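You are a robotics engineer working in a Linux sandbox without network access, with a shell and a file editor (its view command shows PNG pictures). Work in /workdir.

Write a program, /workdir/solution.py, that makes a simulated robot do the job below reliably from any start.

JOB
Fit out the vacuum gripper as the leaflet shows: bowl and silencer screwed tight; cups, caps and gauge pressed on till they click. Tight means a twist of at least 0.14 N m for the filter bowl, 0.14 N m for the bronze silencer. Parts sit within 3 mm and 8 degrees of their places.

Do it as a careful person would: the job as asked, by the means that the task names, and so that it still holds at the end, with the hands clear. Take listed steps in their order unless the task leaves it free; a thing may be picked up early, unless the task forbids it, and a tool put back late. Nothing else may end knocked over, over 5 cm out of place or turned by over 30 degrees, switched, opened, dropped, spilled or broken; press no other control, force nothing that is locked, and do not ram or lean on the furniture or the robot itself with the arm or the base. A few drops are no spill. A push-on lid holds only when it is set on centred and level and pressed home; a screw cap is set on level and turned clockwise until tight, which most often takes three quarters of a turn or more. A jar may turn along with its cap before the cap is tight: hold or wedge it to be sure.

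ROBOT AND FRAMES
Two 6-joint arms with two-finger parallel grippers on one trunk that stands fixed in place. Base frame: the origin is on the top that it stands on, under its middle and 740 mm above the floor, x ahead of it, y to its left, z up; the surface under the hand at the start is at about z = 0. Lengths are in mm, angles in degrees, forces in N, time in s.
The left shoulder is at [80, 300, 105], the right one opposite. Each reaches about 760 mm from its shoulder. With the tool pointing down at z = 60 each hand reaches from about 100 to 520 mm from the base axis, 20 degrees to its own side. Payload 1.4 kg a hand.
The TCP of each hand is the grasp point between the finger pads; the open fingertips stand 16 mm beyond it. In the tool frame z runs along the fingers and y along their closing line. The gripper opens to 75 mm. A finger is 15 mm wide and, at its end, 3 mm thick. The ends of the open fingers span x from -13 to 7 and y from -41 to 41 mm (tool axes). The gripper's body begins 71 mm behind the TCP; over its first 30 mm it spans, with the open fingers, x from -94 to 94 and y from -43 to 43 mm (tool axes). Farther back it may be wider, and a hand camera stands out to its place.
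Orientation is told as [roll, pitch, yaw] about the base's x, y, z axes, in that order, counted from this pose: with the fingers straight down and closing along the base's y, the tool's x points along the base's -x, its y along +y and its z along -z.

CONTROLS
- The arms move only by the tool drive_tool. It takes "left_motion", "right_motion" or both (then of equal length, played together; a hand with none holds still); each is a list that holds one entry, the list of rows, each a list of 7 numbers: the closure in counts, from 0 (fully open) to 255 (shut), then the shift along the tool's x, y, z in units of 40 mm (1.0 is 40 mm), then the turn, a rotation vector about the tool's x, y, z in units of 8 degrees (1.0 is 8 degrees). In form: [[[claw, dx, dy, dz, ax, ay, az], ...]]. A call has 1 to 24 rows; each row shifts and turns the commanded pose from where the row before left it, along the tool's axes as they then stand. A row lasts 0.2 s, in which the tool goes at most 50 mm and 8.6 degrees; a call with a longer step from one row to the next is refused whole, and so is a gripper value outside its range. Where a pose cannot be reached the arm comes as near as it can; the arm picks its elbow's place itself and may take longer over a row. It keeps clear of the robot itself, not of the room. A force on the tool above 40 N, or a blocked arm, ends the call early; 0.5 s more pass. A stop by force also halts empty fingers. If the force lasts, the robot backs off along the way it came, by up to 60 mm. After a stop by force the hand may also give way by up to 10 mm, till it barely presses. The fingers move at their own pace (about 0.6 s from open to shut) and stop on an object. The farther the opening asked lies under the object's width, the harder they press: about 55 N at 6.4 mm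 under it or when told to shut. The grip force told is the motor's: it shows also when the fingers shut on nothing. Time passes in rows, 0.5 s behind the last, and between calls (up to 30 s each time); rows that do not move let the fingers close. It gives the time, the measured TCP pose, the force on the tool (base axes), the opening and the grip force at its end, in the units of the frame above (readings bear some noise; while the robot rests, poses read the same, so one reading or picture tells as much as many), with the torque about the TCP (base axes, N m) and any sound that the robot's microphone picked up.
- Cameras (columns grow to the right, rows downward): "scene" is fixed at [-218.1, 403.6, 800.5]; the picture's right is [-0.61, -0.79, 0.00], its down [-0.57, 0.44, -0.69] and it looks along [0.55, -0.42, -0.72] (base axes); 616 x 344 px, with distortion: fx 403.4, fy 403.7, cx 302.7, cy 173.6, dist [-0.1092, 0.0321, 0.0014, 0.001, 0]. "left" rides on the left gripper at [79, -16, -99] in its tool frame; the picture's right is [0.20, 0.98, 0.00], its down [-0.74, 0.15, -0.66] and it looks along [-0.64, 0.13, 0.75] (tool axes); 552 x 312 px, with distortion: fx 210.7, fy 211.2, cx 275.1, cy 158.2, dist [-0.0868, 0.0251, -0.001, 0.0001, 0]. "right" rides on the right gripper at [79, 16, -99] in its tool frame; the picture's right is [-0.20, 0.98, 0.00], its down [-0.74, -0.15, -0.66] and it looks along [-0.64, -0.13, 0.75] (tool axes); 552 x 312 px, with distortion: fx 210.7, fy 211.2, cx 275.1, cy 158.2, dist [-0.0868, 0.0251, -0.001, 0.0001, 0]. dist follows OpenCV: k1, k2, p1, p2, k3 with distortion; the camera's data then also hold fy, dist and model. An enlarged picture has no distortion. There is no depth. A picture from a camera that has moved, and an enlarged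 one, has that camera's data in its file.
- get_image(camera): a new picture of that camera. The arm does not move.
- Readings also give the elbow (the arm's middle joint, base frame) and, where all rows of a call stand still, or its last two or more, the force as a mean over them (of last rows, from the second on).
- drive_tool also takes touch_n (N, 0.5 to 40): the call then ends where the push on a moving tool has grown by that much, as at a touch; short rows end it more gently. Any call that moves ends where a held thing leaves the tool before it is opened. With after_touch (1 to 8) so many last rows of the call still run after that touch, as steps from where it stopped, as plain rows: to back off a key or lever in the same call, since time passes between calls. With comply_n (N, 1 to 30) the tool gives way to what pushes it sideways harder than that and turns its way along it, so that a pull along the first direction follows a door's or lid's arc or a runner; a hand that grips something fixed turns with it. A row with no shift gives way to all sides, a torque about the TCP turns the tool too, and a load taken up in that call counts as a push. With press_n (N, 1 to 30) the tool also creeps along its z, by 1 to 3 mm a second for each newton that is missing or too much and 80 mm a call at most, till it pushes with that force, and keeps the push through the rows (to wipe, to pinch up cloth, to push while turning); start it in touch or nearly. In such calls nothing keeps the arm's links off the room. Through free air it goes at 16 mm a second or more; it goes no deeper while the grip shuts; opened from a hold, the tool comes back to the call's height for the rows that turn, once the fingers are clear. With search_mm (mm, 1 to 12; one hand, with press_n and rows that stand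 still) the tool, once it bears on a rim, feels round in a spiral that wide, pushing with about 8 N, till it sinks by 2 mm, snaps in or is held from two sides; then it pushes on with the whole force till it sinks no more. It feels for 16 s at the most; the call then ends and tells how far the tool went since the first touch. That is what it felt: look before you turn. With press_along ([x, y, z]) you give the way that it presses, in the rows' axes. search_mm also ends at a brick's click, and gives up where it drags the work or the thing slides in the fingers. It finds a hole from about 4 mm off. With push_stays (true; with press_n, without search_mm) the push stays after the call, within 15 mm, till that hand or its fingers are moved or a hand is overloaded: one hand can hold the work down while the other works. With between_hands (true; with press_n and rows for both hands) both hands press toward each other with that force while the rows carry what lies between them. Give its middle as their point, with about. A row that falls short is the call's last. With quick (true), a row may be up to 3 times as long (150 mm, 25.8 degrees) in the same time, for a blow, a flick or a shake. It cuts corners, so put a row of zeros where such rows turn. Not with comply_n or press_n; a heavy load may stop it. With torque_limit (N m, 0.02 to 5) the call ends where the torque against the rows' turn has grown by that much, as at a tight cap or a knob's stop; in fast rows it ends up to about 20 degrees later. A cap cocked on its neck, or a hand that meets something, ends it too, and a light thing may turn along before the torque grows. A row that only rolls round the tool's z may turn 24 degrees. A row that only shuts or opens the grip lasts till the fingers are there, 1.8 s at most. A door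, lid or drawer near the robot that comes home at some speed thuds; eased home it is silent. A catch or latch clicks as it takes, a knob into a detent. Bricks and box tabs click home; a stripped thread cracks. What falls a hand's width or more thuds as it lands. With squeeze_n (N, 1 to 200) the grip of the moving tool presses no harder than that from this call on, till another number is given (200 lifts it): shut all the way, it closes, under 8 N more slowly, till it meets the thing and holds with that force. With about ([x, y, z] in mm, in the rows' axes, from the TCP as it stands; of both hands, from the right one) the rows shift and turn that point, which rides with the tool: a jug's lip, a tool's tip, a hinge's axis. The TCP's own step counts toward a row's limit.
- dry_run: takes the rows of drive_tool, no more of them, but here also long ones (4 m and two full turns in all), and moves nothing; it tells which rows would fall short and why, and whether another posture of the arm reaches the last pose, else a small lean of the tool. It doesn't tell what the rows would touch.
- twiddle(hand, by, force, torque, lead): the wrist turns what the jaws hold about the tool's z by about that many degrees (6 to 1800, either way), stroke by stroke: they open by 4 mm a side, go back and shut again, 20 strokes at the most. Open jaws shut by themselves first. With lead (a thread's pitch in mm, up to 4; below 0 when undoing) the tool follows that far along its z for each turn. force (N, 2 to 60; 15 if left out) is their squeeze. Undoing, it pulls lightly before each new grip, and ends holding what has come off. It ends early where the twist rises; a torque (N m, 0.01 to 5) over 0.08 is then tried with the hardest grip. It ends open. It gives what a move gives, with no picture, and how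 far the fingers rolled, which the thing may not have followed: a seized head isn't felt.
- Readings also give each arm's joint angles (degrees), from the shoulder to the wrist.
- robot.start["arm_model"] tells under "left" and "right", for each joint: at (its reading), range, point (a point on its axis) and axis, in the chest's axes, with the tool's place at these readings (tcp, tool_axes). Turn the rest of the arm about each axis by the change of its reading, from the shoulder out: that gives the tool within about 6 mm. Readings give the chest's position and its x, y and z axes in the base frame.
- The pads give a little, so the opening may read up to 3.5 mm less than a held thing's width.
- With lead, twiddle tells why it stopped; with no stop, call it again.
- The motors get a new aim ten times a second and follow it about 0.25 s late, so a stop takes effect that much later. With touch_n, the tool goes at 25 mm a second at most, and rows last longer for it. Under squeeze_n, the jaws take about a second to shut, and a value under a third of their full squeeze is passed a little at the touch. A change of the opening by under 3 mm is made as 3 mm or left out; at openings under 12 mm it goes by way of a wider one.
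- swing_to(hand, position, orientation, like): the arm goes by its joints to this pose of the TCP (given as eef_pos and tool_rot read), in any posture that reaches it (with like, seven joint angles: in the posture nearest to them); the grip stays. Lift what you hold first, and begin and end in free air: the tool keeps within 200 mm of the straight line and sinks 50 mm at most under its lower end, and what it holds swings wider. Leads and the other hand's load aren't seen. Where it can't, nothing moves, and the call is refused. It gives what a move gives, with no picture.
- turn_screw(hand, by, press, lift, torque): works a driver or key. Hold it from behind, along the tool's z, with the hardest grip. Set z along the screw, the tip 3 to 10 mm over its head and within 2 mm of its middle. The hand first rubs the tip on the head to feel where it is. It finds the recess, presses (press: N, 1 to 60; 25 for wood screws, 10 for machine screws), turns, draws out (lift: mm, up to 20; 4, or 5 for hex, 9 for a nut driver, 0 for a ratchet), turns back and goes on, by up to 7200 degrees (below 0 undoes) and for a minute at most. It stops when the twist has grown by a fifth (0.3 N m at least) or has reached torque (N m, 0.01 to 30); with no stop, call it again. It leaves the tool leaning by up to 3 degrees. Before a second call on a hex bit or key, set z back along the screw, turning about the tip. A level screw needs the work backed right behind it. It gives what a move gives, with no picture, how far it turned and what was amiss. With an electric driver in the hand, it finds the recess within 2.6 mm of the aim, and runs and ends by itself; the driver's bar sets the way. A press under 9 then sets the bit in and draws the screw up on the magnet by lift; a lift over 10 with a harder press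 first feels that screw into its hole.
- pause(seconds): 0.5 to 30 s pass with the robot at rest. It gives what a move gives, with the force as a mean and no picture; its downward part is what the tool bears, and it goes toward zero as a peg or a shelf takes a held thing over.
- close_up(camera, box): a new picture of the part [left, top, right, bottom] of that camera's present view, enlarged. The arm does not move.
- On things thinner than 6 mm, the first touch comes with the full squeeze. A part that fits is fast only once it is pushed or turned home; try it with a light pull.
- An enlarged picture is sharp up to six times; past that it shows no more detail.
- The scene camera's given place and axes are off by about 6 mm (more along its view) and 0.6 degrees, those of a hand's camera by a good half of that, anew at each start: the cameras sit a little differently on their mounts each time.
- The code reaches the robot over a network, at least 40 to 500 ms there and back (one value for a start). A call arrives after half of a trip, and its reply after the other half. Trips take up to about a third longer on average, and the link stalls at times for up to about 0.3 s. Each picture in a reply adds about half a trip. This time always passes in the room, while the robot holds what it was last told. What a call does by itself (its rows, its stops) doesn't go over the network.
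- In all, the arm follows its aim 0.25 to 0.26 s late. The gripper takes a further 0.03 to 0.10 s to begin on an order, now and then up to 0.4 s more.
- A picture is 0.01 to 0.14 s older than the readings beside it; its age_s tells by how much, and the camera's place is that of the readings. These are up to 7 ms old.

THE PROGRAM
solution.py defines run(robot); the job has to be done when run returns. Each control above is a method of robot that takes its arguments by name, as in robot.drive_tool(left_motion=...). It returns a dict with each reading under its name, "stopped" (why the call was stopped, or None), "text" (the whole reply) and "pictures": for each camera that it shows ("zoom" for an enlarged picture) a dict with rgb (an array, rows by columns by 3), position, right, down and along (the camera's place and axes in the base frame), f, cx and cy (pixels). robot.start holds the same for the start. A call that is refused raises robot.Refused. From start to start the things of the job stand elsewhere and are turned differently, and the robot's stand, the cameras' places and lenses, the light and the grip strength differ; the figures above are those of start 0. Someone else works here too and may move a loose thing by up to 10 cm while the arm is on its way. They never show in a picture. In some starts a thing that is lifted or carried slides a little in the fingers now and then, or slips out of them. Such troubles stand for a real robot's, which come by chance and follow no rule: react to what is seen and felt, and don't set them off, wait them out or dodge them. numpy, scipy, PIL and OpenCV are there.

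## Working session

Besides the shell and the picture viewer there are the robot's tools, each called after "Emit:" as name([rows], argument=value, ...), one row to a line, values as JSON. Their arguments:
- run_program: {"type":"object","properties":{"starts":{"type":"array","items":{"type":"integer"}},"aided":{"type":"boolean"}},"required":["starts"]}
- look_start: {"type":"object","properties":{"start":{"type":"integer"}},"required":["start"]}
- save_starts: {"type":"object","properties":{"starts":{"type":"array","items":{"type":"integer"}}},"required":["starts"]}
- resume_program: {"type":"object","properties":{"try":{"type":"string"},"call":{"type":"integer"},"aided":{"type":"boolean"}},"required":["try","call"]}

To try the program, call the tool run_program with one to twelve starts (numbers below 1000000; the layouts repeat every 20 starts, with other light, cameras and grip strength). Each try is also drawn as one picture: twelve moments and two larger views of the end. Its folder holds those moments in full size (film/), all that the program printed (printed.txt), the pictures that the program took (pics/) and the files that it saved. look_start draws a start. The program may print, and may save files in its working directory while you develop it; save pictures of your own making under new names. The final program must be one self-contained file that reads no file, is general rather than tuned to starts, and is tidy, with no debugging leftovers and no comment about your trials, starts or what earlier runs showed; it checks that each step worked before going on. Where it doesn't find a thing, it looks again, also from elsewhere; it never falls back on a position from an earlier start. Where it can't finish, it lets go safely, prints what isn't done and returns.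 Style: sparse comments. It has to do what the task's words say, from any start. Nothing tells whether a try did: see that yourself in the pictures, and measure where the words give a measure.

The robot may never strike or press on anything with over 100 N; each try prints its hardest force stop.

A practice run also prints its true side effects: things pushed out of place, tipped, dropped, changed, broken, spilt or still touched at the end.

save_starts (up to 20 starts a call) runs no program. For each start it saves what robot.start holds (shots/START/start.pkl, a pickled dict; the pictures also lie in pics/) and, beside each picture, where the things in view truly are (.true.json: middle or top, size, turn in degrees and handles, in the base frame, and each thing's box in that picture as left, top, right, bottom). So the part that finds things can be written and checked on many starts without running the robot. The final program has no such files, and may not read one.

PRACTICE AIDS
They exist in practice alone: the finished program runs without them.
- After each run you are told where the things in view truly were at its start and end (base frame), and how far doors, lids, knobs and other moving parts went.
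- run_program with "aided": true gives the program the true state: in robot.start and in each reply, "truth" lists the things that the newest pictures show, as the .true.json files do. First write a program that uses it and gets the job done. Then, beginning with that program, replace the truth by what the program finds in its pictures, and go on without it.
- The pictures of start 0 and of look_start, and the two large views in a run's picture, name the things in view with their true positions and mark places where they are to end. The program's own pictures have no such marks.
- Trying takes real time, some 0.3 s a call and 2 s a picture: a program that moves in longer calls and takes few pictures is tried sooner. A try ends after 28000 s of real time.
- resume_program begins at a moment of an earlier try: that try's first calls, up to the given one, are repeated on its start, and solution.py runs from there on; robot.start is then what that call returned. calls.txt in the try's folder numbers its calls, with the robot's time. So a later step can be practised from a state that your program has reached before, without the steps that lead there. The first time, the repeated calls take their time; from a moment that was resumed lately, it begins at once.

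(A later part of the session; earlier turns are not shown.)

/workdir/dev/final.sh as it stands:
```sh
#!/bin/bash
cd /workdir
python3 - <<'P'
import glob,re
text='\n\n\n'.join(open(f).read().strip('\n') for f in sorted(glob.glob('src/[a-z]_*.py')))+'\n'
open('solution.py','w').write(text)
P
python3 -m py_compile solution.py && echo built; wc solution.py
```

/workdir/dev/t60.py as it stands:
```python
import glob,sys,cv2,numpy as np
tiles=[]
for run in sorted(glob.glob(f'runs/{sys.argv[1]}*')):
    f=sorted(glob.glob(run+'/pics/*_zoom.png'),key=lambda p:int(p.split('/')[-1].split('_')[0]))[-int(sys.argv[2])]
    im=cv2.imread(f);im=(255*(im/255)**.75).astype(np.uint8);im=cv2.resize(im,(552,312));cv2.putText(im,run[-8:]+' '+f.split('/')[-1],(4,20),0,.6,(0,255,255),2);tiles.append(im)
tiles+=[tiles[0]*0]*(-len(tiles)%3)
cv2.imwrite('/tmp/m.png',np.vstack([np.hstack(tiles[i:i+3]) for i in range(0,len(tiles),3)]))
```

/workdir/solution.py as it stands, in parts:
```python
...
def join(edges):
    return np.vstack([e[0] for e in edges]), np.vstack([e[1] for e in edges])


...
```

View /tmp/m.png

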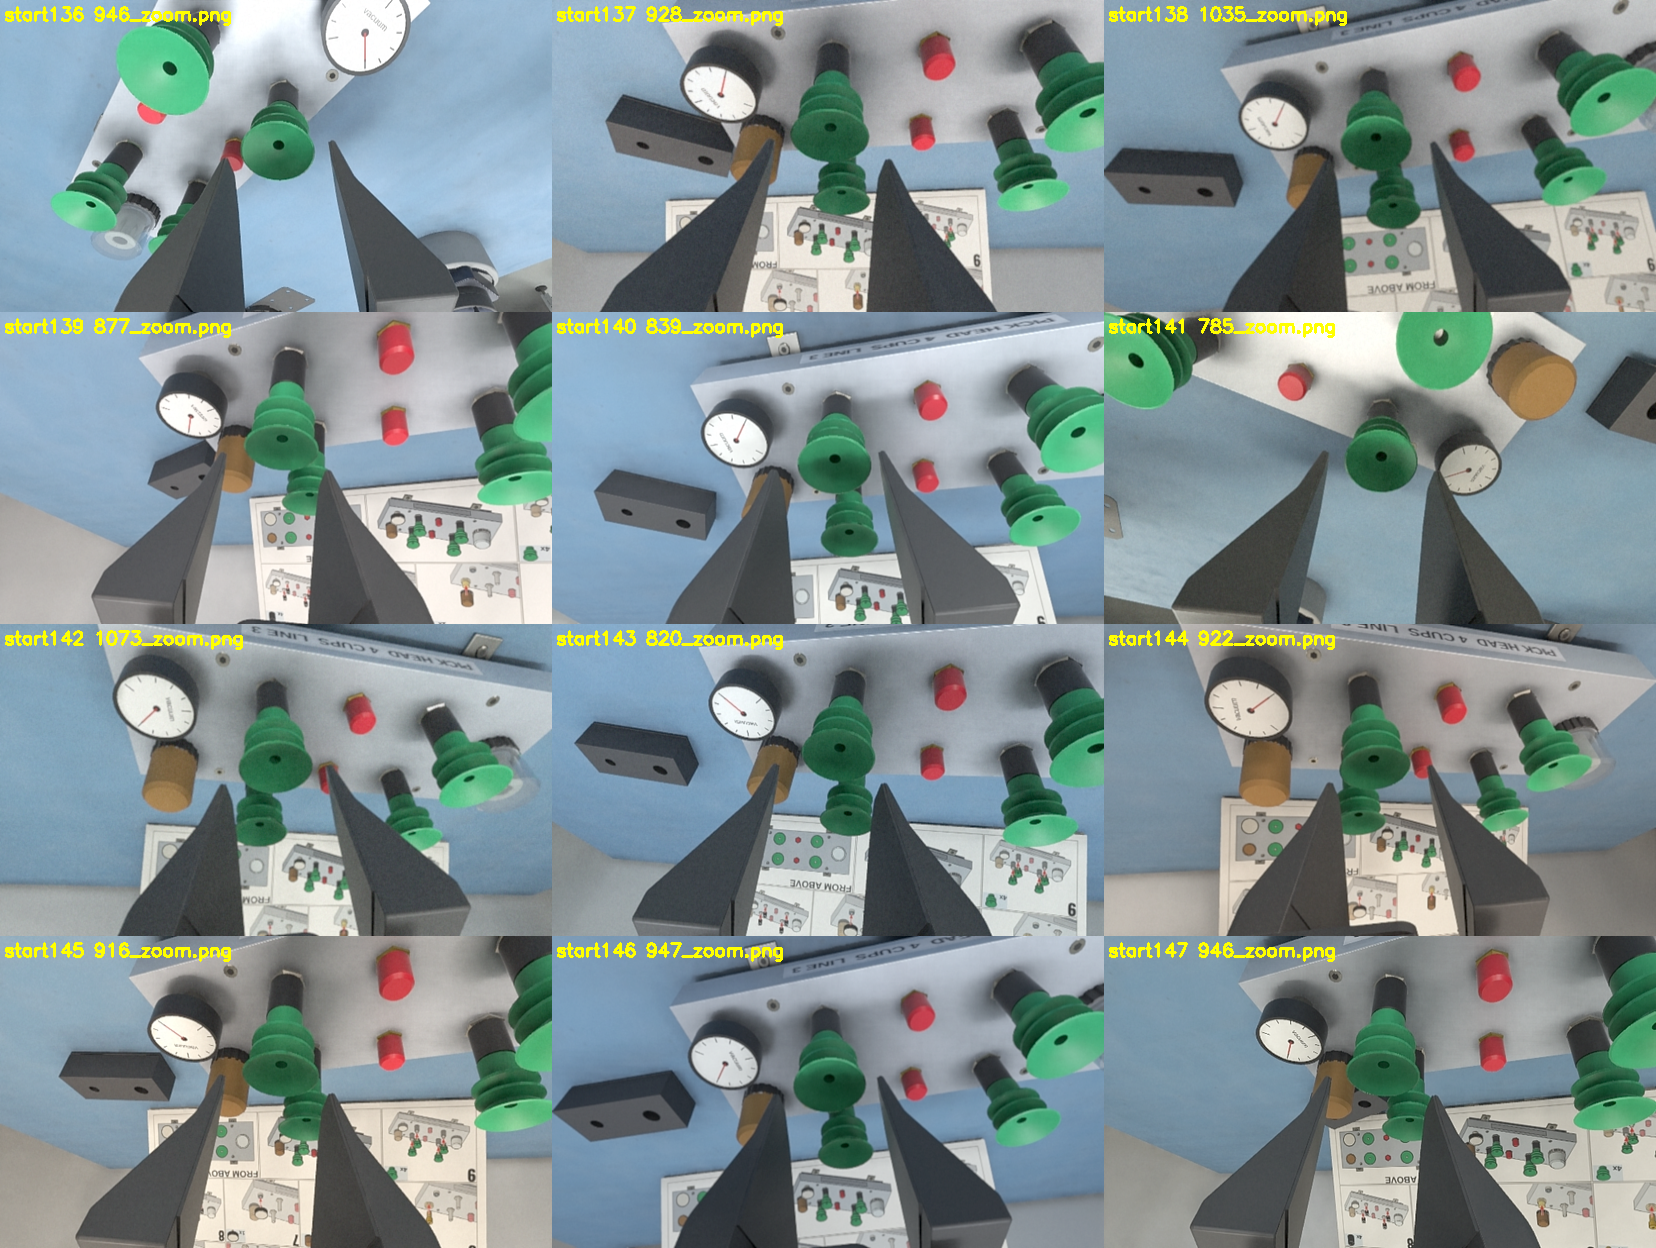

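```bash
cd /workdir; diff -r src /tmp/src_F && echo same; dev/final.sh; cp solution.py /tmp/final_040.py; awk 'length>120' solution.py; grep -n 'open(\|pickle\|truth\|imwrite\|print(' solution.py; tail -8 solution.py
```

```text
same
built
 1873 11751 92858 solution.py
1841:                print(f'{name}: {trouble}')
1873:    print('All parts are fitted.' if done else 'Not fitted: ' + ', '.join(kind.name for kind, _ in bench.undone()))
                arm.rise(60)


def run(robot):
    bench = Bench(robot)
    done = bench.prepare() and bench.work()
    bench.persist('parking', bench.retire)
    print('All parts are fitted.' if done else 'Not fitted: ' + ', '.join(kind.name for kind, _ in bench.undone()))
```

Emit:
run_program(starts=[148,149,150,151,152,153,154,155,156,157,158,159])

```text
start 148: the program ran to its end; ended at 1605 s after 871 calls; force stops 0; side effects: none; picture: runs/040_start148/film.png
truly, at the start (base frame, mm): spacer sleeve middle [462.0, 116.0, 13.0], turned 148.0 degrees; spacer sleeve middle [297.0, 151.0, 13.0], turned 84.0 degrees; spacer sleeve middle [512.0, -12.0, 13.0], turned 75.0 degrees; spacer sleeve middle [169.0, 138.0, 13.0], turned 66.0 degrees; filter element middle [509.0, -99.0, 13.0], turned -101.0 degrees; ejector cartridge middle [168.0, -427.0, 22.0], turned -143.0 degrees; suction cup middle [445.0, 220.0, 18.0], turned 170.0 degrees; suction cup middle [353.0, 70.0, 18.0], turned -99.0 degrees; suction cup middle [283.0, -117.0, 18.0], turned 22.0 degrees; suction cup middle [210.0, -113.0, 18.0], turned 176.0 degrees; blanking cap middle [474.0, -156.0, 9.0], turned 63.0 degrees; blanking cap middle [327.0, -309.0, 9.0], turned 11.0 degrees; filter bowl middle [407.0, -315.0, 22.0],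 turned -179.0 degrees; bronze silencer middle [510.0, -369.0, 16.0], turned 63.0 degrees; vacuum gauge middle [497.0, -283.0, 38.0], turned -106.0 degrees; parts stand middle [504.0, -259.0, 17.0], turned -106.0 degrees
truly, at the end (base frame, mm): spacer sleeve middle [356.0, -45.0, 63.0], turned 110.0 degrees; spacer sleeve middle [414.0, -155.0, 63.0], turned 28.0 degrees; spacer sleeve middle [356.0, -155.0, 63.0], turned 102.0 degrees; spacer sleeve middle [413.0, -45.0, 63.0], turned 29.0 degrees; filter element middle [385.0, 18.0, 69.0], turned -72.0 degrees; suction cup middle [356.0, -45.0, 93.0], turned 151.0 degrees; suction cup middle [356.0, -155.0, 93.0], turned 151.0 degrees; suction cup middle [414.0, -155.0, 93.0], turned 62.0 degrees; suction cup middle [414.0, -45.0, 93.0], turned 166.0 degrees; blanking cap middle [356.0, -100.0, 59.0], turned 75.0 degrees; blanking cap middle [414.0, -100.0, 59.0], turned 44.0 degrees; filter bowl middle [385.0, 18.0, 68.0], turned -99.0 degrees; bronze silencer middle [413.0, -215.0, 69.0], turned -75.0 degrees; vacuum gauge middle [355.0, -215.0, 61.0], turned -104.0 degrees
sleeve: no room for that grasp
sleeve: it is no longer where it was
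All parts are fitted.

start 149: the program ran to its end; ended at 1379 s after 862 calls; force stops 0; side effects: none; picture: runs/040_start149/film.png
truly, at the start (base frame, mm): spacer sleeve middle [215.0, -115.0, 13.0], turned -49.0 degrees; spacer sleeve middle [392.0, 159.0, 13.0], turned 129.0 degrees; spacer sleeve middle [230.0, -35.0, 13.0], turned -159.0 degrees; spacer sleeve middle [278.0, -119.0, 13.0], turned -121.0 degrees; filter element middle [393.0, -341.0, 13.0], turned -161.0 degrees; ejector cartridge middle [338.0, -339.0, 22.0], turned -172.0 degrees; suction cup middle [322.0, 156.0, 18.0], turned -124.0 degrees; suction cup middle [490.0, 332.0, 18.0], turned 23.0 degrees; suction cup middle [523.0, -26.0, 18.0], turned 65.0 degrees; suction cup middle [375.0, 330.0, 18.0], turned -106.0 degrees; blanking cap middle [241.0, 91.0, 9.0], turned -171.0 degrees; blanking cap middle [509.0, -339.0, 9.0], turned 103.0 degrees; filter bowl middle [370.0, -234.0, 22.0], turned -119.0 degrees; bronze silencer middle [348.0, -408.0, 16.0], turned -20.0 degrees; vacuum gauge middle [477.0, -247.0, 38.0], turned -99.0 degrees; parts stand middle [480.0, -223.0, 17.0], turned -99.0 degrees
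truly, at the end (base frame, mm): spacer sleeve middle [414.0, 5.0, 63.0], turned 109.0 degrees; spacer sleeve middle [356.0, -106.0, 63.0], turned -169.0 degrees; filter element middle [384.0, 68.0, 69.0], turned -102.0 degrees; suction cup middle [414.0, -105.0, 93.0], turned -144.0 degrees; suction cup middle [356.0, 5.0, 93.0], turned 2.0 degrees; suction cup middle [356.0, -105.0, 93.0], turned 17.0 degrees; suction cup middle [414.0, 5.0, 93.0], turned -145.0 degrees; blanking cap middle [414.0, -50.0, 59.0], turned 159.0 degrees; blanking cap middle [356.0, -50.0, 59.0], turned 146.0 degrees; filter bowl middle [385.0, 68.0, 68.0], turned 101.0 degrees; bronze silencer middle [413.0, -165.0, 69.0], turned 123.0 degrees; vacuum gauge middle [355.0, -165.0, 61.0], turned -6.0 degrees
silencer: stopped on the way
silencer: it is no longer where it was
All parts are fitted.

start 150: the program ran to its end; ended at 1108 s after 759 calls; force stops 0; side effects: none; picture: runs/040_start150/film.png
truly, at the start (base frame, mm): spacer sleeve middle [62.0, 138.0, 13.0], turned 29.0 degrees; spacer sleeve middle [563.0, 376.0, 13.0], turned 22.0 degrees; spacer sleeve middle [477.0, 179.0, 13.0], turned -112.0 degrees; spacer sleeve middle [305.0, 490.0, 13.0], turned 46.0 degrees; filter element middle [436.0, -69.0, 13.0], turned 131.0 degrees; ejector cartridge middle [442.0, 28.0, 22.0], turned 2.0 degrees; suction cup middle [473.0, 272.0, 18.0], turned 174.0 degrees; suction cup middle [150.0, 180.0, 18.0], turned -180.0 degrees; suction cup middle [262.0, 211.0, 18.0], turned 163.0 degrees; suction cup middle [228.0, 327.0, 18.0], turned 180.0 degrees; blanking cap middle [259.0, -258.0, 9.0], turned 178.0 degrees; blanking cap middle [481.0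, 66.0, 9.0], turned 69.0 degrees; filter bowl middle [402.0, -346.0, 22.0], turned -2.0 degrees; bronze silencer middle [316.0, -267.0, 16.0], turned 162.0 degrees; vacuum gauge middle [418.0, -189.0, 38.0], turned -89.0 degrees; parts stand middle [418.0, -164.0, 17.0], turned -89.0 degrees
truly, at the end (base frame, mm): spacer sleeve middle [306.0, -5.0, 63.0], turned -129.0 degrees; spacer sleeve middle [364.0, -5.0, 63.0], turned -33.0 degrees; spacer sleeve middle [306.0, 105.0, 63.0], turned -59.0 degrees; spacer sleeve middle [364.0, 105.0, 63.0], turned -20.0 degrees; filter element middle [336.0, 168.0, 69.0], turned -168.0 degrees; ejector cartridge middle [363.0, -65.0, 50.0], turned -15.0 degrees; suction cup middle [364.0, -5.0, 93.0], turned -117.0 degrees; suction cup middle [306.0, 105.0, 93.0], turned 62.0 degrees; suction cup middle [306.0, -5.0, 93.0], turned 174.0 degrees; suction cup middle [364.0, 105.0, 93.0], turned 103.0 degrees; blanking cap middle [306.0, 50.0, 59.0], turned -131.0 degrees; blanking cap middle [364.0, 50.0, 59.0], turned -120.0 degrees; filter bowl middle [335.0, 168.0, 68.0], turned -120.0 degrees; bronze silencer middle [363.0, -65.0, 69.0], turned -100.0 degrees; vacuum gauge middle [305.0, -65.0, 61.0], turned -166.0 degrees
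cup: it has turned in the fingers
All parts are fitted.

start 151: the program ran to its end; ended at 1371 s after 936 calls; force stops 0; side effects: none; picture: runs/040_start151/film.png
truly, at the start (base frame, mm): spacer sleeve middle [217.0, 35.0, 13.0], turned 154.0 degrees; spacer sleeve middle [505.0, 348.0, 13.0], turned 35.0 degrees; spacer sleeve middle [358.0, 278.0, 13.0], turned 25.0 degrees; spacer sleeve middle [488.0, 279.0, 13.0], turned 0.0 degrees; filter element middle [304.0, 165.0, 13.0], turned 141.0 degrees; ejector cartridge middle [256.0, 138.0, 22.0], turned -26.0 degrees; suction cup middle [515.0, 482.0, 18.0], turned 164.0 degrees; suction cup middle [177.0, 231.0, 18.0], turned -147.0 degrees; suction cup middle [267.0, 246.0, 18.0], turned 129.0 degrees; suction cup middle [506.0, 115.0, 18.0], turned 63.0 degrees; blanking cap middle [492.0, 63.0, 9.0], turned -114.0 degrees; blanking cap middle [481.0, -269.0, 9.0], turned 5.0 degrees; filter bowl middle [136.0, -214.0, 22.0], turned -21.0 degrees; bronze silencer middle [339.0, -270.0, 16.0], turned -99.0 degrees; vacuum gauge middle [355.0, -154.0, 38.0], turned -99.0 degrees; parts stand middle [359.0, -130.0, 17.0], turned -99.0 degrees
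truly, at the end (base frame, mm): spacer sleeve middle [414.0, 155.0, 63.0], turned -166.0 degrees; spacer sleeve middle [356.0, 154.0, 63.0], turned -60.0 degrees; spacer sleeve middle [356.0, 45.0, 63.0], turned 27.0 degrees; spacer sleeve middle [414.0, 45.0, 63.0], turned -15.0 degrees; filter element middle [386.0, 218.0, 69.0], turned 132.0 degrees; suction cup middle [356.0, 155.0, 93.0], turned 126.0 degrees; suction cup middle [414.0, 45.0, 93.0], turned -64.0 degrees; suction cup middle [414.0, 155.0, 93.0], turned 126.0 degrees; suction cup middle [356.0, 45.0, 93.0], turned 45.0 degrees; blanking cap middle [414.0, 100.0, 59.0], turned -136.0 degrees; blanking cap middle [356.0, 100.0, 59.0], turned 42.0 degrees; filter bowl middle [385.0, 218.0, 68.0], turned -129.0 degrees; bronze silencer middle [413.0, -15.0, 69.0], turned -102.0 degrees; vacuum gauge middle [355.0, -15.0, 61.0], turned -148.0 degrees
cup: it has turned in the fingers
All parts are fitted.

start 152: the program ran to its end; ended at 1491 s after 908 calls; force stops 0; side effects: none; picture: runs/040_start152/film.png
truly, at the start (base frame, mm): spacer sleeve middle [514.0, -161.0, 13.0], turned -135.0 degrees; spacer sleeve middle [260.0, 10.0, 13.0], turned 177.0 degrees; spacer sleeve middle [344.0, 252.0, 13.0], turned -127.0 degrees; spacer sleeve middle [320.0, 114.0, 13.0], turned 25.0 degrees; filter element middle [441.0, -502.0, 13.0], turned 174.0 degrees; ejector cartridge middle [231.0, -39.0, 22.0], turned -153.0 degrees; suction cup middle [532.0, 141.0, 18.0], turned 93.0 degrees; suction cup middle [181.0, 28.0, 18.0], turned -94.0 degrees; suction cup middle [241.0, 75.0, 18.0], turned -23.0 degrees; suction cup middle [276.0, 195.0, 18.0], turned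 -55.0 degrees; blanking cap middle [144.0, -346.0, 9.0], turned -26.0 degrees; filter bowl middle [501.0, -285.0, 22.0], turned -30.0 degrees; vacuum gauge middle [405.0, -346.0, 38.0], turned -74.0 degrees; parts stand middle [398.0, -322.0, 17.0], turned -74.0 degrees; gripper leaflet middle [675.0, -158.0, 133.0], turned -90.0 degrees
truly, at the end (base frame, mm): spacer sleeve middle [414.0, -45.0, 63.0], turned 157.0 degrees; spacer sleeve middle [356.0, -155.0, 63.0], turned -176.0 degrees; spacer sleeve middle [413.0, -155.0, 63.0], turned -11.0 degrees; filter element middle [385.0, 19.0, 69.0], turned -118.0 degrees; suction cup middle [356.0, -155.0, 93.0], turned -17.0 degrees; suction cup middle [414.0, -45.0, 93.0], turned -125.0 degrees; suction cup middle [414.0, -155.0, 93.0], turned -55.0 degrees; suction cup middle [356.0, -45.0, 93.0], turned -65.0 degrees; blanking cap middle [414.0, -100.0, 59.0], turned -32.0 degrees; blanking cap middle [356.0, -100.0, 59.0], turned -168.0 degrees; filter bowl middle [385.0, 18.0, 68.0], turned 39.0 degrees; bronze silencer middle [413.0, -215.0, 69.0], turned -4.0 degrees; vacuum gauge middle [355.0, -215.0, 61.0], turned -54.0 degrees; parts stand middle [398.0, -322.0, 17.0], turned -74.0 degrees
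cap: it is no longer where it was
silencer: no room for that grasp
All parts are fitted.

start 153: the program ran to its end; ended at 1618 s after 1010 calls; force stops 0; side effects: none; picture: runs/040_start153/film.png
truly, at the start (base frame, mm): spacer sleeve middle [538.0, -36.0, 13.0], turned 36.0 degrees; spacer sleeve middle [304.0, 96.0, 13.0], turned -52.0 degrees; spacer sleeve middle [228.0, 21.0, 13.0], turned 127.0 degrees; spacer sleeve middle [473.0, 90.0, 13.0], turned -97.0 degrees; filter element middle [333.0, -575.0, 13.0], turned 68.0 degrees; ejector cartridge middle [229.0, -393.0, 22.0], turned -150.0 degrees; suction cup middle [325.0, 205.0, 18.0], turned -28.0 degrees; suction cup middle [371.0, 312.0, 18.0], turned -38.0 degrees; suction cup middle [266.0, -246.0, 18.0], turned -71.0 degrees; suction cup middle [161.0, 199.0, 18.0], turned 54.0 degrees; blanking cap middle [555.0, -357.0, 9.0], turned 14.0 degrees; filter bowl middle [453.0, -317.0, 22.0], turned 68.0 degrees; bronze silencer middle [446.0, -420.0, 16.0], turned 96.0 degrees; vacuum gauge middle [312.0, -362.0, 38.0], turned -111.0 degrees; parts stand middle [321.0, -338.0, 17.0], turned -111.0 degrees; gripper leaflet middle [680.0, -125.0, 133.0], turned -89.0 degrees
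truly, at the end (base frame, mm): spacer sleeve middle [356.0, -155.0, 63.0], turned 50.0 degrees; spacer sleeve middle [414.0, -45.0, 63.0], turned 109.0 degrees; spacer sleeve middle [356.0, -45.0, 63.0], turned -121.0 degrees; filter element middle [385.0, 18.0, 69.0], turned 164.0 degrees; suction cup middle [356.0, -45.0, 93.0], turned -25.0 degrees; suction cup middle [356.0, -155.0, 93.0], turned 93.0 degrees; suction cup middle [414.0, -45.0, 93.0], turned -57.0 degrees; suction cup middle [414.0, -155.0, 93.0], turned -53.0 degrees; blanking cap middle [356.0, -100.0, 59.0], turned 48.0 degrees; blanking cap middle [414.0, -100.0, 59.0], turned 144.0 degrees; filter bowl middle [385.0, 18.0, 68.0], turned -178.0 degrees; bronze silencer middle [413.0, -215.0, 69.0], turned -76.0 degrees; vacuum gauge middle [355.0, -215.0, 61.0], turned -148.0 degrees; parts stand middle [321.0, -338.0, 17.0], turned -111.0 degrees
filter element: it is no longer where it was
sleeve: no room for that grasp
sleeve: no room for that grasp
cup: it is not in the fingers
cup: stopped on the way
All parts are fitted.

start 154: the program ran to its end; ended at 1364 s after 970 calls; force stops 0; side effects: none; picture: runs/040_start154/film.png
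truly, at the start (base frame, mm): spacer sleeve middle [436.0, 264.0, 13.0], turned 28.0 degrees; spacer sleeve middle [487.0, 340.0, 13.0], turned -106.0 degrees; spacer sleeve middle [301.0, 4.0, 13.0], turned 56.0 degrees; spacer sleeve middle [474.0, 76.0, 13.0], turned 104.0 degrees; filter element middle [195.0, -4.0, 13.0], turned -106.0 degrees; ejector cartridge middle [525.0, -65.0, 22.0], turned 56.0 degrees; suction cup middle [231.0, 65.0, 18.0], turned -111.0 degrees; suction cup middle [306.0, 135.0, 18.0], turned -118.0 degrees; suction cup middle [466.0, -51.0, 18.0], turned -131.0 degrees; suction cup middle [155.0, 245.0, 18.0], turned -88.0 degrees; blanking cap middle [506.0, -175.0, 9.0], turned -155.0 degrees; filter bowl middle [199.0, -86.0, 22.0], turned -97.0 degrees; bronze silencer middle [206.0, -300.0, 16.0], turned 14.0 degrees; vacuum gauge middle [443.0, -297.0, 38.0], turned -126.0 degrees; parts stand middle [457.0, -276.0, 17.0], turned -126.0 degrees; gripper leaflet middle [665.0, 37.0, 133.0], turned -91.0 degrees
truly, at the end (base frame, mm): spacer sleeve middle [414.0, 54.0, 63.0], turned 8.0 degrees; spacer sleeve middle [414.0, -55.0, 63.0], turned -142.0 degrees; spacer sleeve middle [356.0, 55.0, 63.0], turned -93.0 degrees; spacer sleeve middle [356.0, -55.0, 63.0], turned 57.0 degrees; filter element middle [385.0, 118.0, 69.0], turned -66.0 degrees; ejector cartridge middle [413.0, -115.0, 50.0], turned 64.0 degrees; suction cup middle [414.0, 55.0, 93.0], turned -102.0 degrees; suction cup middle [414.0, -55.0, 93.0], turned 164.0 degrees; suction cup middle [356.0, -55.0, 93.0], turned -103.0 degrees; suction cup middle [356.0, 55.0, 93.0], turned 111.0 degrees; blanking cap middle [414.0, 0.0, 59.0], turned 113.0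 degrees; blanking cap middle [356.0, 0.0, 59.0], turned -10.0 degrees; filter bowl middle [385.0, 118.0, 68.0], turned -38.0 degrees; bronze silencer middle [413.0, -115.0, 69.0], turned 119.0 degrees; vacuum gauge middle [355.0, -115.0, 61.0], turned -157.0 degrees; parts stand middle [457.0, -276.0, 17.0], turned -126.0 degrees
cap: it is no longer where it was
silencer: stopped on the way
sleeve: no room for that grasp
cup: it has turned in the fingers
cup: it does not click
cup: no free way
cup: no free way
cup: no free way
cup: no free way
cup: no free way
All parts are fitted.

start 155: the program ran to its end; ended at 1358 s after 811 calls; force stops 0; side effects: none; picture: runs/040_start155/film.png
truly, at the start (base frame, mm): spacer sleeve middle [315.0, 415.0, 13.0], turned 5.0 degrees; spacer sleeve middle [397.0, 218.0, 13.0], turned -143.0 degrees; spacer sleeve middle [415.0, 284.0, 13.0], turned 11.0 degrees; spacer sleeve middle [542.0, 287.0, 13.0], turned 96.0 degrees; filter element middle [413.0, -205.0, 13.0], turned 113.0 degrees; ejector cartridge middle [210.0, -63.0, 22.0], turned -18.0 degrees; suction cup middle [143.0, 57.0, 18.0], turned 178.0 degrees; suction cup middle [225.0, 150.0, 18.0], turned 46.0 degrees; suction cup middle [315.0, 210.0, 18.0], turned -28.0 degrees; suction cup middle [463.0, 229.0, 18.0], turned -156.0 degrees; blanking cap middle [226.0, -358.0, 9.0], turned 108.0 degrees; blanking cap middle [452.0, -76.0, 9.0], turned -80.0 degrees; filter bowl middle [447.0, 8.0, 22.0], turned 90.0 degrees; bronze silencer middle [442.0, -373.0, 16.0], turned -161.0 degrees; vacuum gauge middle [312.0, -261.0, 38.0], turned -62.0 degrees; parts stand middle [300.0, -239.0, 17.0], turned -62.0 degrees
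truly, at the end (base frame, mm): spacer sleeve middle [364.0, 55.0, 63.0], turned -55.0 degrees; spacer sleeve middle [364.0, -55.0, 63.0], turned 180.0 degrees; spacer sleeve middle [306.0, 55.0, 63.0], turned -26.0 degrees; spacer sleeve middle [305.0, -55.0, 63.0], turned 13.0 degrees; suction cup middle [364.0, 55.0, 93.0], turned -146.0 degrees; suction cup middle [364.0, -55.0, 93.0], turned 9.0 degrees; suction cup middle [306.0, 55.0, 93.0], turned -37.0 degrees; suction cup middle [306.0, -55.0, 93.0], turned -165.0 degrees; blanking cap middle [364.0, 0.0, 59.0], turned -171.0 degrees; blanking cap middle [306.0, 0.0, 59.0], turned -60.0 degrees; filter bowl middle [335.0, 118.0, 68.0], turned 103.0 degrees; bronze silencer middle [363.0, -115.0, 69.0], turned 50.0 degrees; vacuum gauge middle [305.0, -115.0, 61.0], turned -2.0 degrees; parts stand middle [300.0, -239.0, 17.0], turned -62.0 degrees
filter bowl: it is no longer where it was
All parts are fitted.

start 156: the program ran to its end; ended at 1313 s after 854 calls; force stops 0; side effects: none; picture: runs/040_start156/film.png
truly, at the start (base frame, mm): spacer sleeve middle [329.0, 311.0, 13.0], turned 159.0 degrees; spacer sleeve middle [417.0, 446.0, 13.0], turned 45.0 degrees; spacer sleeve middle [315.0, 372.0, 13.0], turned -134.0 degrees; spacer sleeve middle [499.0, 278.0, 13.0], turned 141.0 degrees; filter element middle [395.0, -299.0, 13.0], turned -49.0 degrees; ejector cartridge middle [138.0, -148.0, 22.0], turned 52.0 degrees; suction cup middle [345.0, 233.0, 18.0], turned -52.0 degrees; suction cup middle [428.0, 190.0, 18.0], turned 26.0 degrees; suction cup middle [472.0, 119.0, 18.0], turned -20.0 degrees; suction cup middle [105.0, 72.0, 18.0], turned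 -141.0 degrees; blanking cap middle [204.0, 0.0, 9.0], turned 176.0 degrees; filter bowl middle [330.0, -201.0, 22.0], turned 45.0 degrees; bronze silencer middle [226.0, -392.0, 16.0], turned -166.0 degrees; vacuum gauge middle [409.0, -200.0, 38.0], turned -116.0 degrees; parts stand middle [420.0, -178.0, 17.0], turned -116.0 degrees; gripper leaflet middle [626.0, 17.0, 133.0], turned -90.0 degrees
truly, at the end (base frame, mm): spacer sleeve middle [364.0, 55.0, 63.0], turned 122.0 degrees; spacer sleeve middle [364.0, -56.0, 63.0], turned -34.0 degrees; spacer sleeve middle [306.0, 55.0, 63.0], turned 166.0 degrees; spacer sleeve middle [305.0, -55.0, 63.0], turned 119.0 degrees; filter element middle [335.0, 119.0, 69.0], turned 35.0 degrees; suction cup middle [364.0, 55.0, 93.0], turned -79.0 degrees; suction cup middle [306.0, 55.0, 93.0], turned 26.0 degrees; suction cup middle [306.0, -55.0, 93.0], turned -1.0 degrees; suction cup middle [364.0, -55.0, 93.0], turned -80.0 degrees; blanking cap middle [364.0, 0.0, 59.0], turned 156.0 degrees; blanking cap middle [306.0, 0.0, 59.0], turned -138.0 degrees; filter bowl middle [335.0, 118.0, 68.0], turned -95.0 degrees; bronze silencer middle [363.0, -115.0, 69.0], turned 147.0 degrees; vacuum gauge middle [305.0, -115.0, 61.0], turned -165.0 degrees
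silencer: no free way
silencer: stopped on the way down
All parts are fitted.

start 157: the program ran to its end; ended at 1475 s after 877 calls; force stops 0; side effects: none; picture: runs/040_start157/film.png
truly, at the start (base frame, mm): spacer sleeve middle [222.0, 34.0, 13.0], turned 157.0 degrees; spacer sleeve middle [235.0, 207.0, 13.0], turned -20.0 degrees; spacer sleeve middle [612.0, 202.0, 13.0], turned 61.0 degrees; spacer sleeve middle [269.0, 299.0, 13.0], turned 159.0 degrees; filter element middle [480.0, 49.0, 13.0], turned 71.0 degrees; ejector cartridge middle [320.0, -180.0, 22.0], turned 112.0 degrees; suction cup middle [494.0, 152.0, 18.0], turned -84.0 degrees; suction cup middle [382.0, 296.0, 18.0], turned -44.0 degrees; suction cup middle [284.0, 243.0, 18.0], turned -99.0 degrees; suction cup middle [272.0, 90.0, 18.0], turned 39.0 degrees; blanking cap middle [533.0, -141.0, 9.0], turned -167.0 degrees; blanking cap middle [150.0, 27.0, 9.0], turned -79.0 degrees; filter bowl middle [293.0, -124.0, 22.0], turned 12.0 degrees; bronze silencer middle [289.0, -56.0, 16.0], turned -157.0 degrees; vacuum gauge middle [437.0, -186.0, 38.0], turned -119.0 degrees; parts stand middle [449.0, -164.0, 17.0], turned -119.0 degrees
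truly, at the end (base frame, mm): spacer sleeve middle [356.0, 105.0, 63.0], turned -9.0 degrees; spacer sleeve middle [356.0, -5.0, 63.0], turned 64.0 degrees; spacer sleeve middle [414.0, 105.0, 63.0], turned 128.0 degrees; filter element middle [385.0, 168.0, 69.0], turned 30.0 degrees; suction cup middle [356.0, 105.0, 93.0], turned -74.0 degrees; suction cup middle [414.0, 105.0, 93.0], turned -73.0 degrees; suction cup middle [414.0, -5.0, 93.0], turned -121.0 degrees; suction cup middle [356.0, -5.0, 93.0], turned 83.0 degrees; blanking cap middle [356.0, 50.0, 59.0], turned -139.0 degrees; blanking cap middle [414.0, 50.0, 59.0], turned -42.0 degrees; filter bowl middle [385.0, 168.0, 68.0], turned 131.0 degrees; bronze silencer middle [413.0, -65.0, 69.0], turned 129.0 degrees; vacuum gauge middle [355.0, -65.0, 61.0], turned -144.0 degrees
cup: it is no longer where it was
All parts are fitted.

start 158: the program ran to its end; ended at 1110 s after 785 calls; force stops 0; side effects: none; picture: runs/040_start158/film.png
truly, at the start (base frame, mm): spacer sleeve middle [448.0, 22.0, 13.0], turned 122.0 degrees; spacer sleeve middle [512.0, -199.0, 13.0], turned 47.0 degrees; spacer sleeve middle [329.0, 149.0, 13.0], turned 146.0 degrees; filter element middle [575.0, -454.0, 13.0], turned 160.0 degrees; ejector cartridge middle [487.0, -586.0, 22.0], turned 40.0 degrees; suction cup middle [195.0, -71.0, 18.0], turned 42.0 degrees; suction cup middle [486.0, -36.0, 18.0], turned -70.0 degrees; suction cup middle [380.0, 231.0, 18.0], turned 150.0 degrees; suction cup middle [208.0, 18.0, 18.0], turned -101.0 degrees; blanking cap middle [481.0, -253.0, 9.0], turned 37.0 degrees; blanking cap middle [419.0, -374.0, 9.0], turned -172.0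 degrees; filter bowl middle [250.0, -281.0, 22.0], turned -35.0 degrees; bronze silencer middle [88.0, -461.0, 16.0], turned 11.0 degrees; vacuum gauge middle [426.0, -486.0, 38.0], turned -107.0 degrees; parts stand middle [433.0, -462.0, 17.0], turned -107.0 degrees; gripper leaflet middle [660.0, -184.0, 133.0], turned -95.0 degrees
truly, at the end (base frame, mm): spacer sleeve middle [414.0, -256.0, 63.0], turned 101.0 degrees; spacer sleeve middle [356.0, -256.0, 63.0], turned 170.0 degrees; spacer sleeve middle [414.0, -145.0, 63.0], turned 64.0 degrees; spacer sleeve middle [356.0, -145.0, 63.0], turned 114.0 degrees; suction cup middle [356.0, -145.0, 93.0], turned -61.0 degrees; suction cup middle [356.0, -255.0, 93.0], turned 29.0 degrees; suction cup middle [414.0, -255.0, 93.0], turned -141.0 degrees; blanking cap middle [414.0, -200.0, 59.0], turned 25.0 degrees; blanking cap middle [356.0, -200.0, 59.0], turned -177.0 degrees; bronze silencer middle [413.0, -315.0, 69.0], turned -31.0 degrees; vacuum gauge middle [355.0, -315.0, 61.0], turned -178.0 degrees; parts stand middle [433.0, -462.0, 17.0], turned -107.0 degrees
cap: it is no longer where it was
All parts are fitted.

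start 159: the program ran to its end; ended at 1193 s after 797 calls; force stops 0; side effects: none; picture: runs/040_start159/film.png
truly, at the start (base frame, mm): spacer sleeve middle [172.0, 169.0, 13.0], turned -175.0 degrees; spacer sleeve middle [245.0, 67.0, 13.0], turned 165.0 degrees; spacer sleeve middle [355.0, 220.0, 13.0], turned 164.0 degrees; spacer sleeve middle [487.0, 167.0, 13.0], turned -75.0 degrees; filter element middle [352.0, -234.0, 13.0], turned 63.0 degrees; ejector cartridge middle [201.0, -177.0, 22.0], turned -147.0 degrees; suction cup middle [449.0, 47.0, 18.0], turned -24.0 degrees; suction cup middle [119.0, 182.0, 18.0], turned -164.0 degrees; suction cup middle [177.0, 103.0, 18.0], turned -19.0 degrees; suction cup middle [462.0, 263.0, 18.0], turned -44.0 degrees; blanking cap middle [135.0, -45.0, 9.0], turned -118.0 degrees; blanking cap middle [257.0, 27.0, 9.0], turned 127.0 degrees; filter bowl middle [506.0, -392.0, 22.0], turned -98.0 degrees; bronze silencer middle [308.0, -351.0, 16.0], turned 55.0 degrees; vacuum gauge middle [446.0, -244.0, 38.0], turned -75.0 degrees; parts stand middle [439.0, -220.0, 17.0], turned -75.0 degrees
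truly, at the end (base frame, mm): spacer sleeve middle [306.0, -55.0, 63.0], turned -63.0 degrees; spacer sleeve middle [364.0, 55.0, 63.0], turned 146.0 degrees; spacer sleeve middle [306.0, 55.0, 63.0], turned -43.0 degrees; filter element middle [335.0, 118.0, 69.0], turned 107.0 degrees; suction cup middle [306.0, -55.0, 93.0], turned 47.0 degrees; suction cup middle [306.0, 55.0, 93.0], turned 138.0 degrees; suction cup middle [364.0, 55.0, 93.0], turned 3.0 degrees; suction cup middle [364.0, -55.0, 93.0], turned -81.0 degrees; blanking cap middle [364.0, 0.0, 59.0], turned -128.0 degrees; blanking cap middle [306.0, 0.0, 59.0], turned 175.0 degrees; filter bowl middle [335.0, 118.0, 68.0], turned 51.0 degrees; bronze silencer middle [363.0, -115.0, 69.0], turned 10.0 degrees; vacuum gauge middle [305.0, -115.0, 61.0], turned 176.0 degrees
All parts are fitted.
```

```bash
cd /workdir; cmp solution.py /tmp/final_040.py && echo final in place; python3 - <<'P'
for s in (149,153,154,156):
    C=[l.split() for l in open(f'runs/040_start{s}/calls.txt')];t=[0]+[float(c[1]) for c in C];n=[c[3][:5] for c in C]
    d=[b-a for a,b in zip(t,t[1:])];print(s)
    for i in range(2,len(C)-6):
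        if n[i]==n[i+1]==n[i+2]=='drive' and abs(d[i+1]-d[i+2])<.35 and max(d[i+1],d[i+2])<1.3 and (n[i-1]=='dry_r' or n[i-2]=='dry_r' or n[i-1]=='close' and s==156 and 500<t[i]<800 or n[i-2]=='close' and s==156 and 500<t[i]<800):
            print('   call',i+1,t[i+1],' '.join(f'{n[k]}:{d[k]:.1f}' for k in range(i-2,i+7)))
P
python3 dev/t60.py 040 2
```

```text
final in place
149
   call 362 593.4 close:0.1 dry_r:11.5 drive:1.1 drive:0.8 drive:0.9 drive:1.1 drive:1.1 drive:2.1 dry_r:0.7
   call 363 594.2 dry_r:11.5 drive:1.1 drive:0.8 drive:0.9 drive:1.1 drive:1.1 drive:2.1 dry_r:0.7 drive:2.9
153
   call 916 1452.2 close:0.2 dry_r:1.5 drive:3.4 drive:0.8 drive:1.0 drive:1.2 drive:1.1 drive:2.1 dry_r:0.7
   call 917 1453.0 dry_r:1.5 drive:3.4 drive:0.8 drive:1.0 drive:1.2 drive:1.1 drive:2.1 dry_r:0.7 drive:5.3
154
   call 341 499.4 close:0.1 dry_r:1.5 drive:2.0 drive:0.8 drive:0.8 drive:1.0 drive:1.0 drive:2.0 dry_r:0.6
   call 342 500.2 dry_r:1.5 drive:2.0 drive:0.8 drive:0.8 drive:1.0 drive:1.0 drive:2.0 dry_r:0.6 drive:5.4
156
   call 344 549.5 drive:2.6 close:0.1 drive:1.9 drive:1.0 drive:1.1 drive:1.1 drive:1.1 drive:1.0 drive:1.1
   call 345 550.5 close:0.1 drive:1.9 drive:1.0 drive:1.1 drive:1.1 drive:1.1 drive:1.0 drive:1.1 drive:1.1
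   call 366 574.0 dry_r:3.3 dry_r:0.2 drive:0.8 drive:1.1 drive:1.1 drive:2.1 dry_r:2.5 drive:3.9 close:0.1
   call 373 586.9 drive:3.9 close:0.1 drive:2.1 drive:1.1 drive:0.8 drive:0.9 drive:1.0 drive:2.1 dry_r:0.7
   call 374 588.0 close:0.1 drive:2.1 drive:1.1 drive:0.8 drive:0.9 drive:1.0 drive:2.1 dry_r:0.7 drive:5.5
   call 396 624.0 drive:2.9 close:0.2 drive:1.6 drive:1.2 drive:1.3 drive:1.3 drive:1.2 drive:1.3 drive:1.2
   call 397 625.2 close:0.2 drive:1.6 drive:1.2 drive:1.3 drive:1.3 drive:1.2 drive:1.3 drive:1.2 drive:1.1
   call 442 692.0 drive:1.9 close:0.1 drive:1.7 drive:1.1 drive:1.1 close:0.2 drive:2.3 close:0.3 drive:1.8
   call 448 698.8 drive:2.3 close:0.3 drive:1.8 drive:1.0 drive:1.1 drive:1.1 drive:1.0 drive:1.1 drive:1.1
   call 449 699.8 close:0.3 drive:1.8 drive:1.0 drive:1.1 drive:1.1 drive:1.0 drive:1.1 drive:1.1 drive:6.4
   call 462 726.1 drive:2.4 close:0.2 drive:1.8 drive:1.1 drive:1.0 drive:1.3 drive:1.1 drive:5.6 drive:2.4
   call 463 727.2 close:0.2 drive:1.8 drive:1.1 drive:1.0 drive:1.3 drive:1.1 drive:5.6 drive:2.4 drive:1.2
   call 474 751.5 drive:2.4 close:0.2 drive:2.7 drive:1.1 drive:1.1 drive:1.4 drive:1.1 drive:5.6 drive:2.5
   call 486 776.8 drive:2.5 close:0.2 drive:2.2 drive:1.1 drive:1.2 drive:1.1 drive:8.0 drive:2.4 drive:1.2
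   call 487 777.9 close:0.2 drive:2.2 drive:1.1 drive:1.2 drive:1.1 drive:8.0 drive:2.4 drive:1.2 drive:1.1
```

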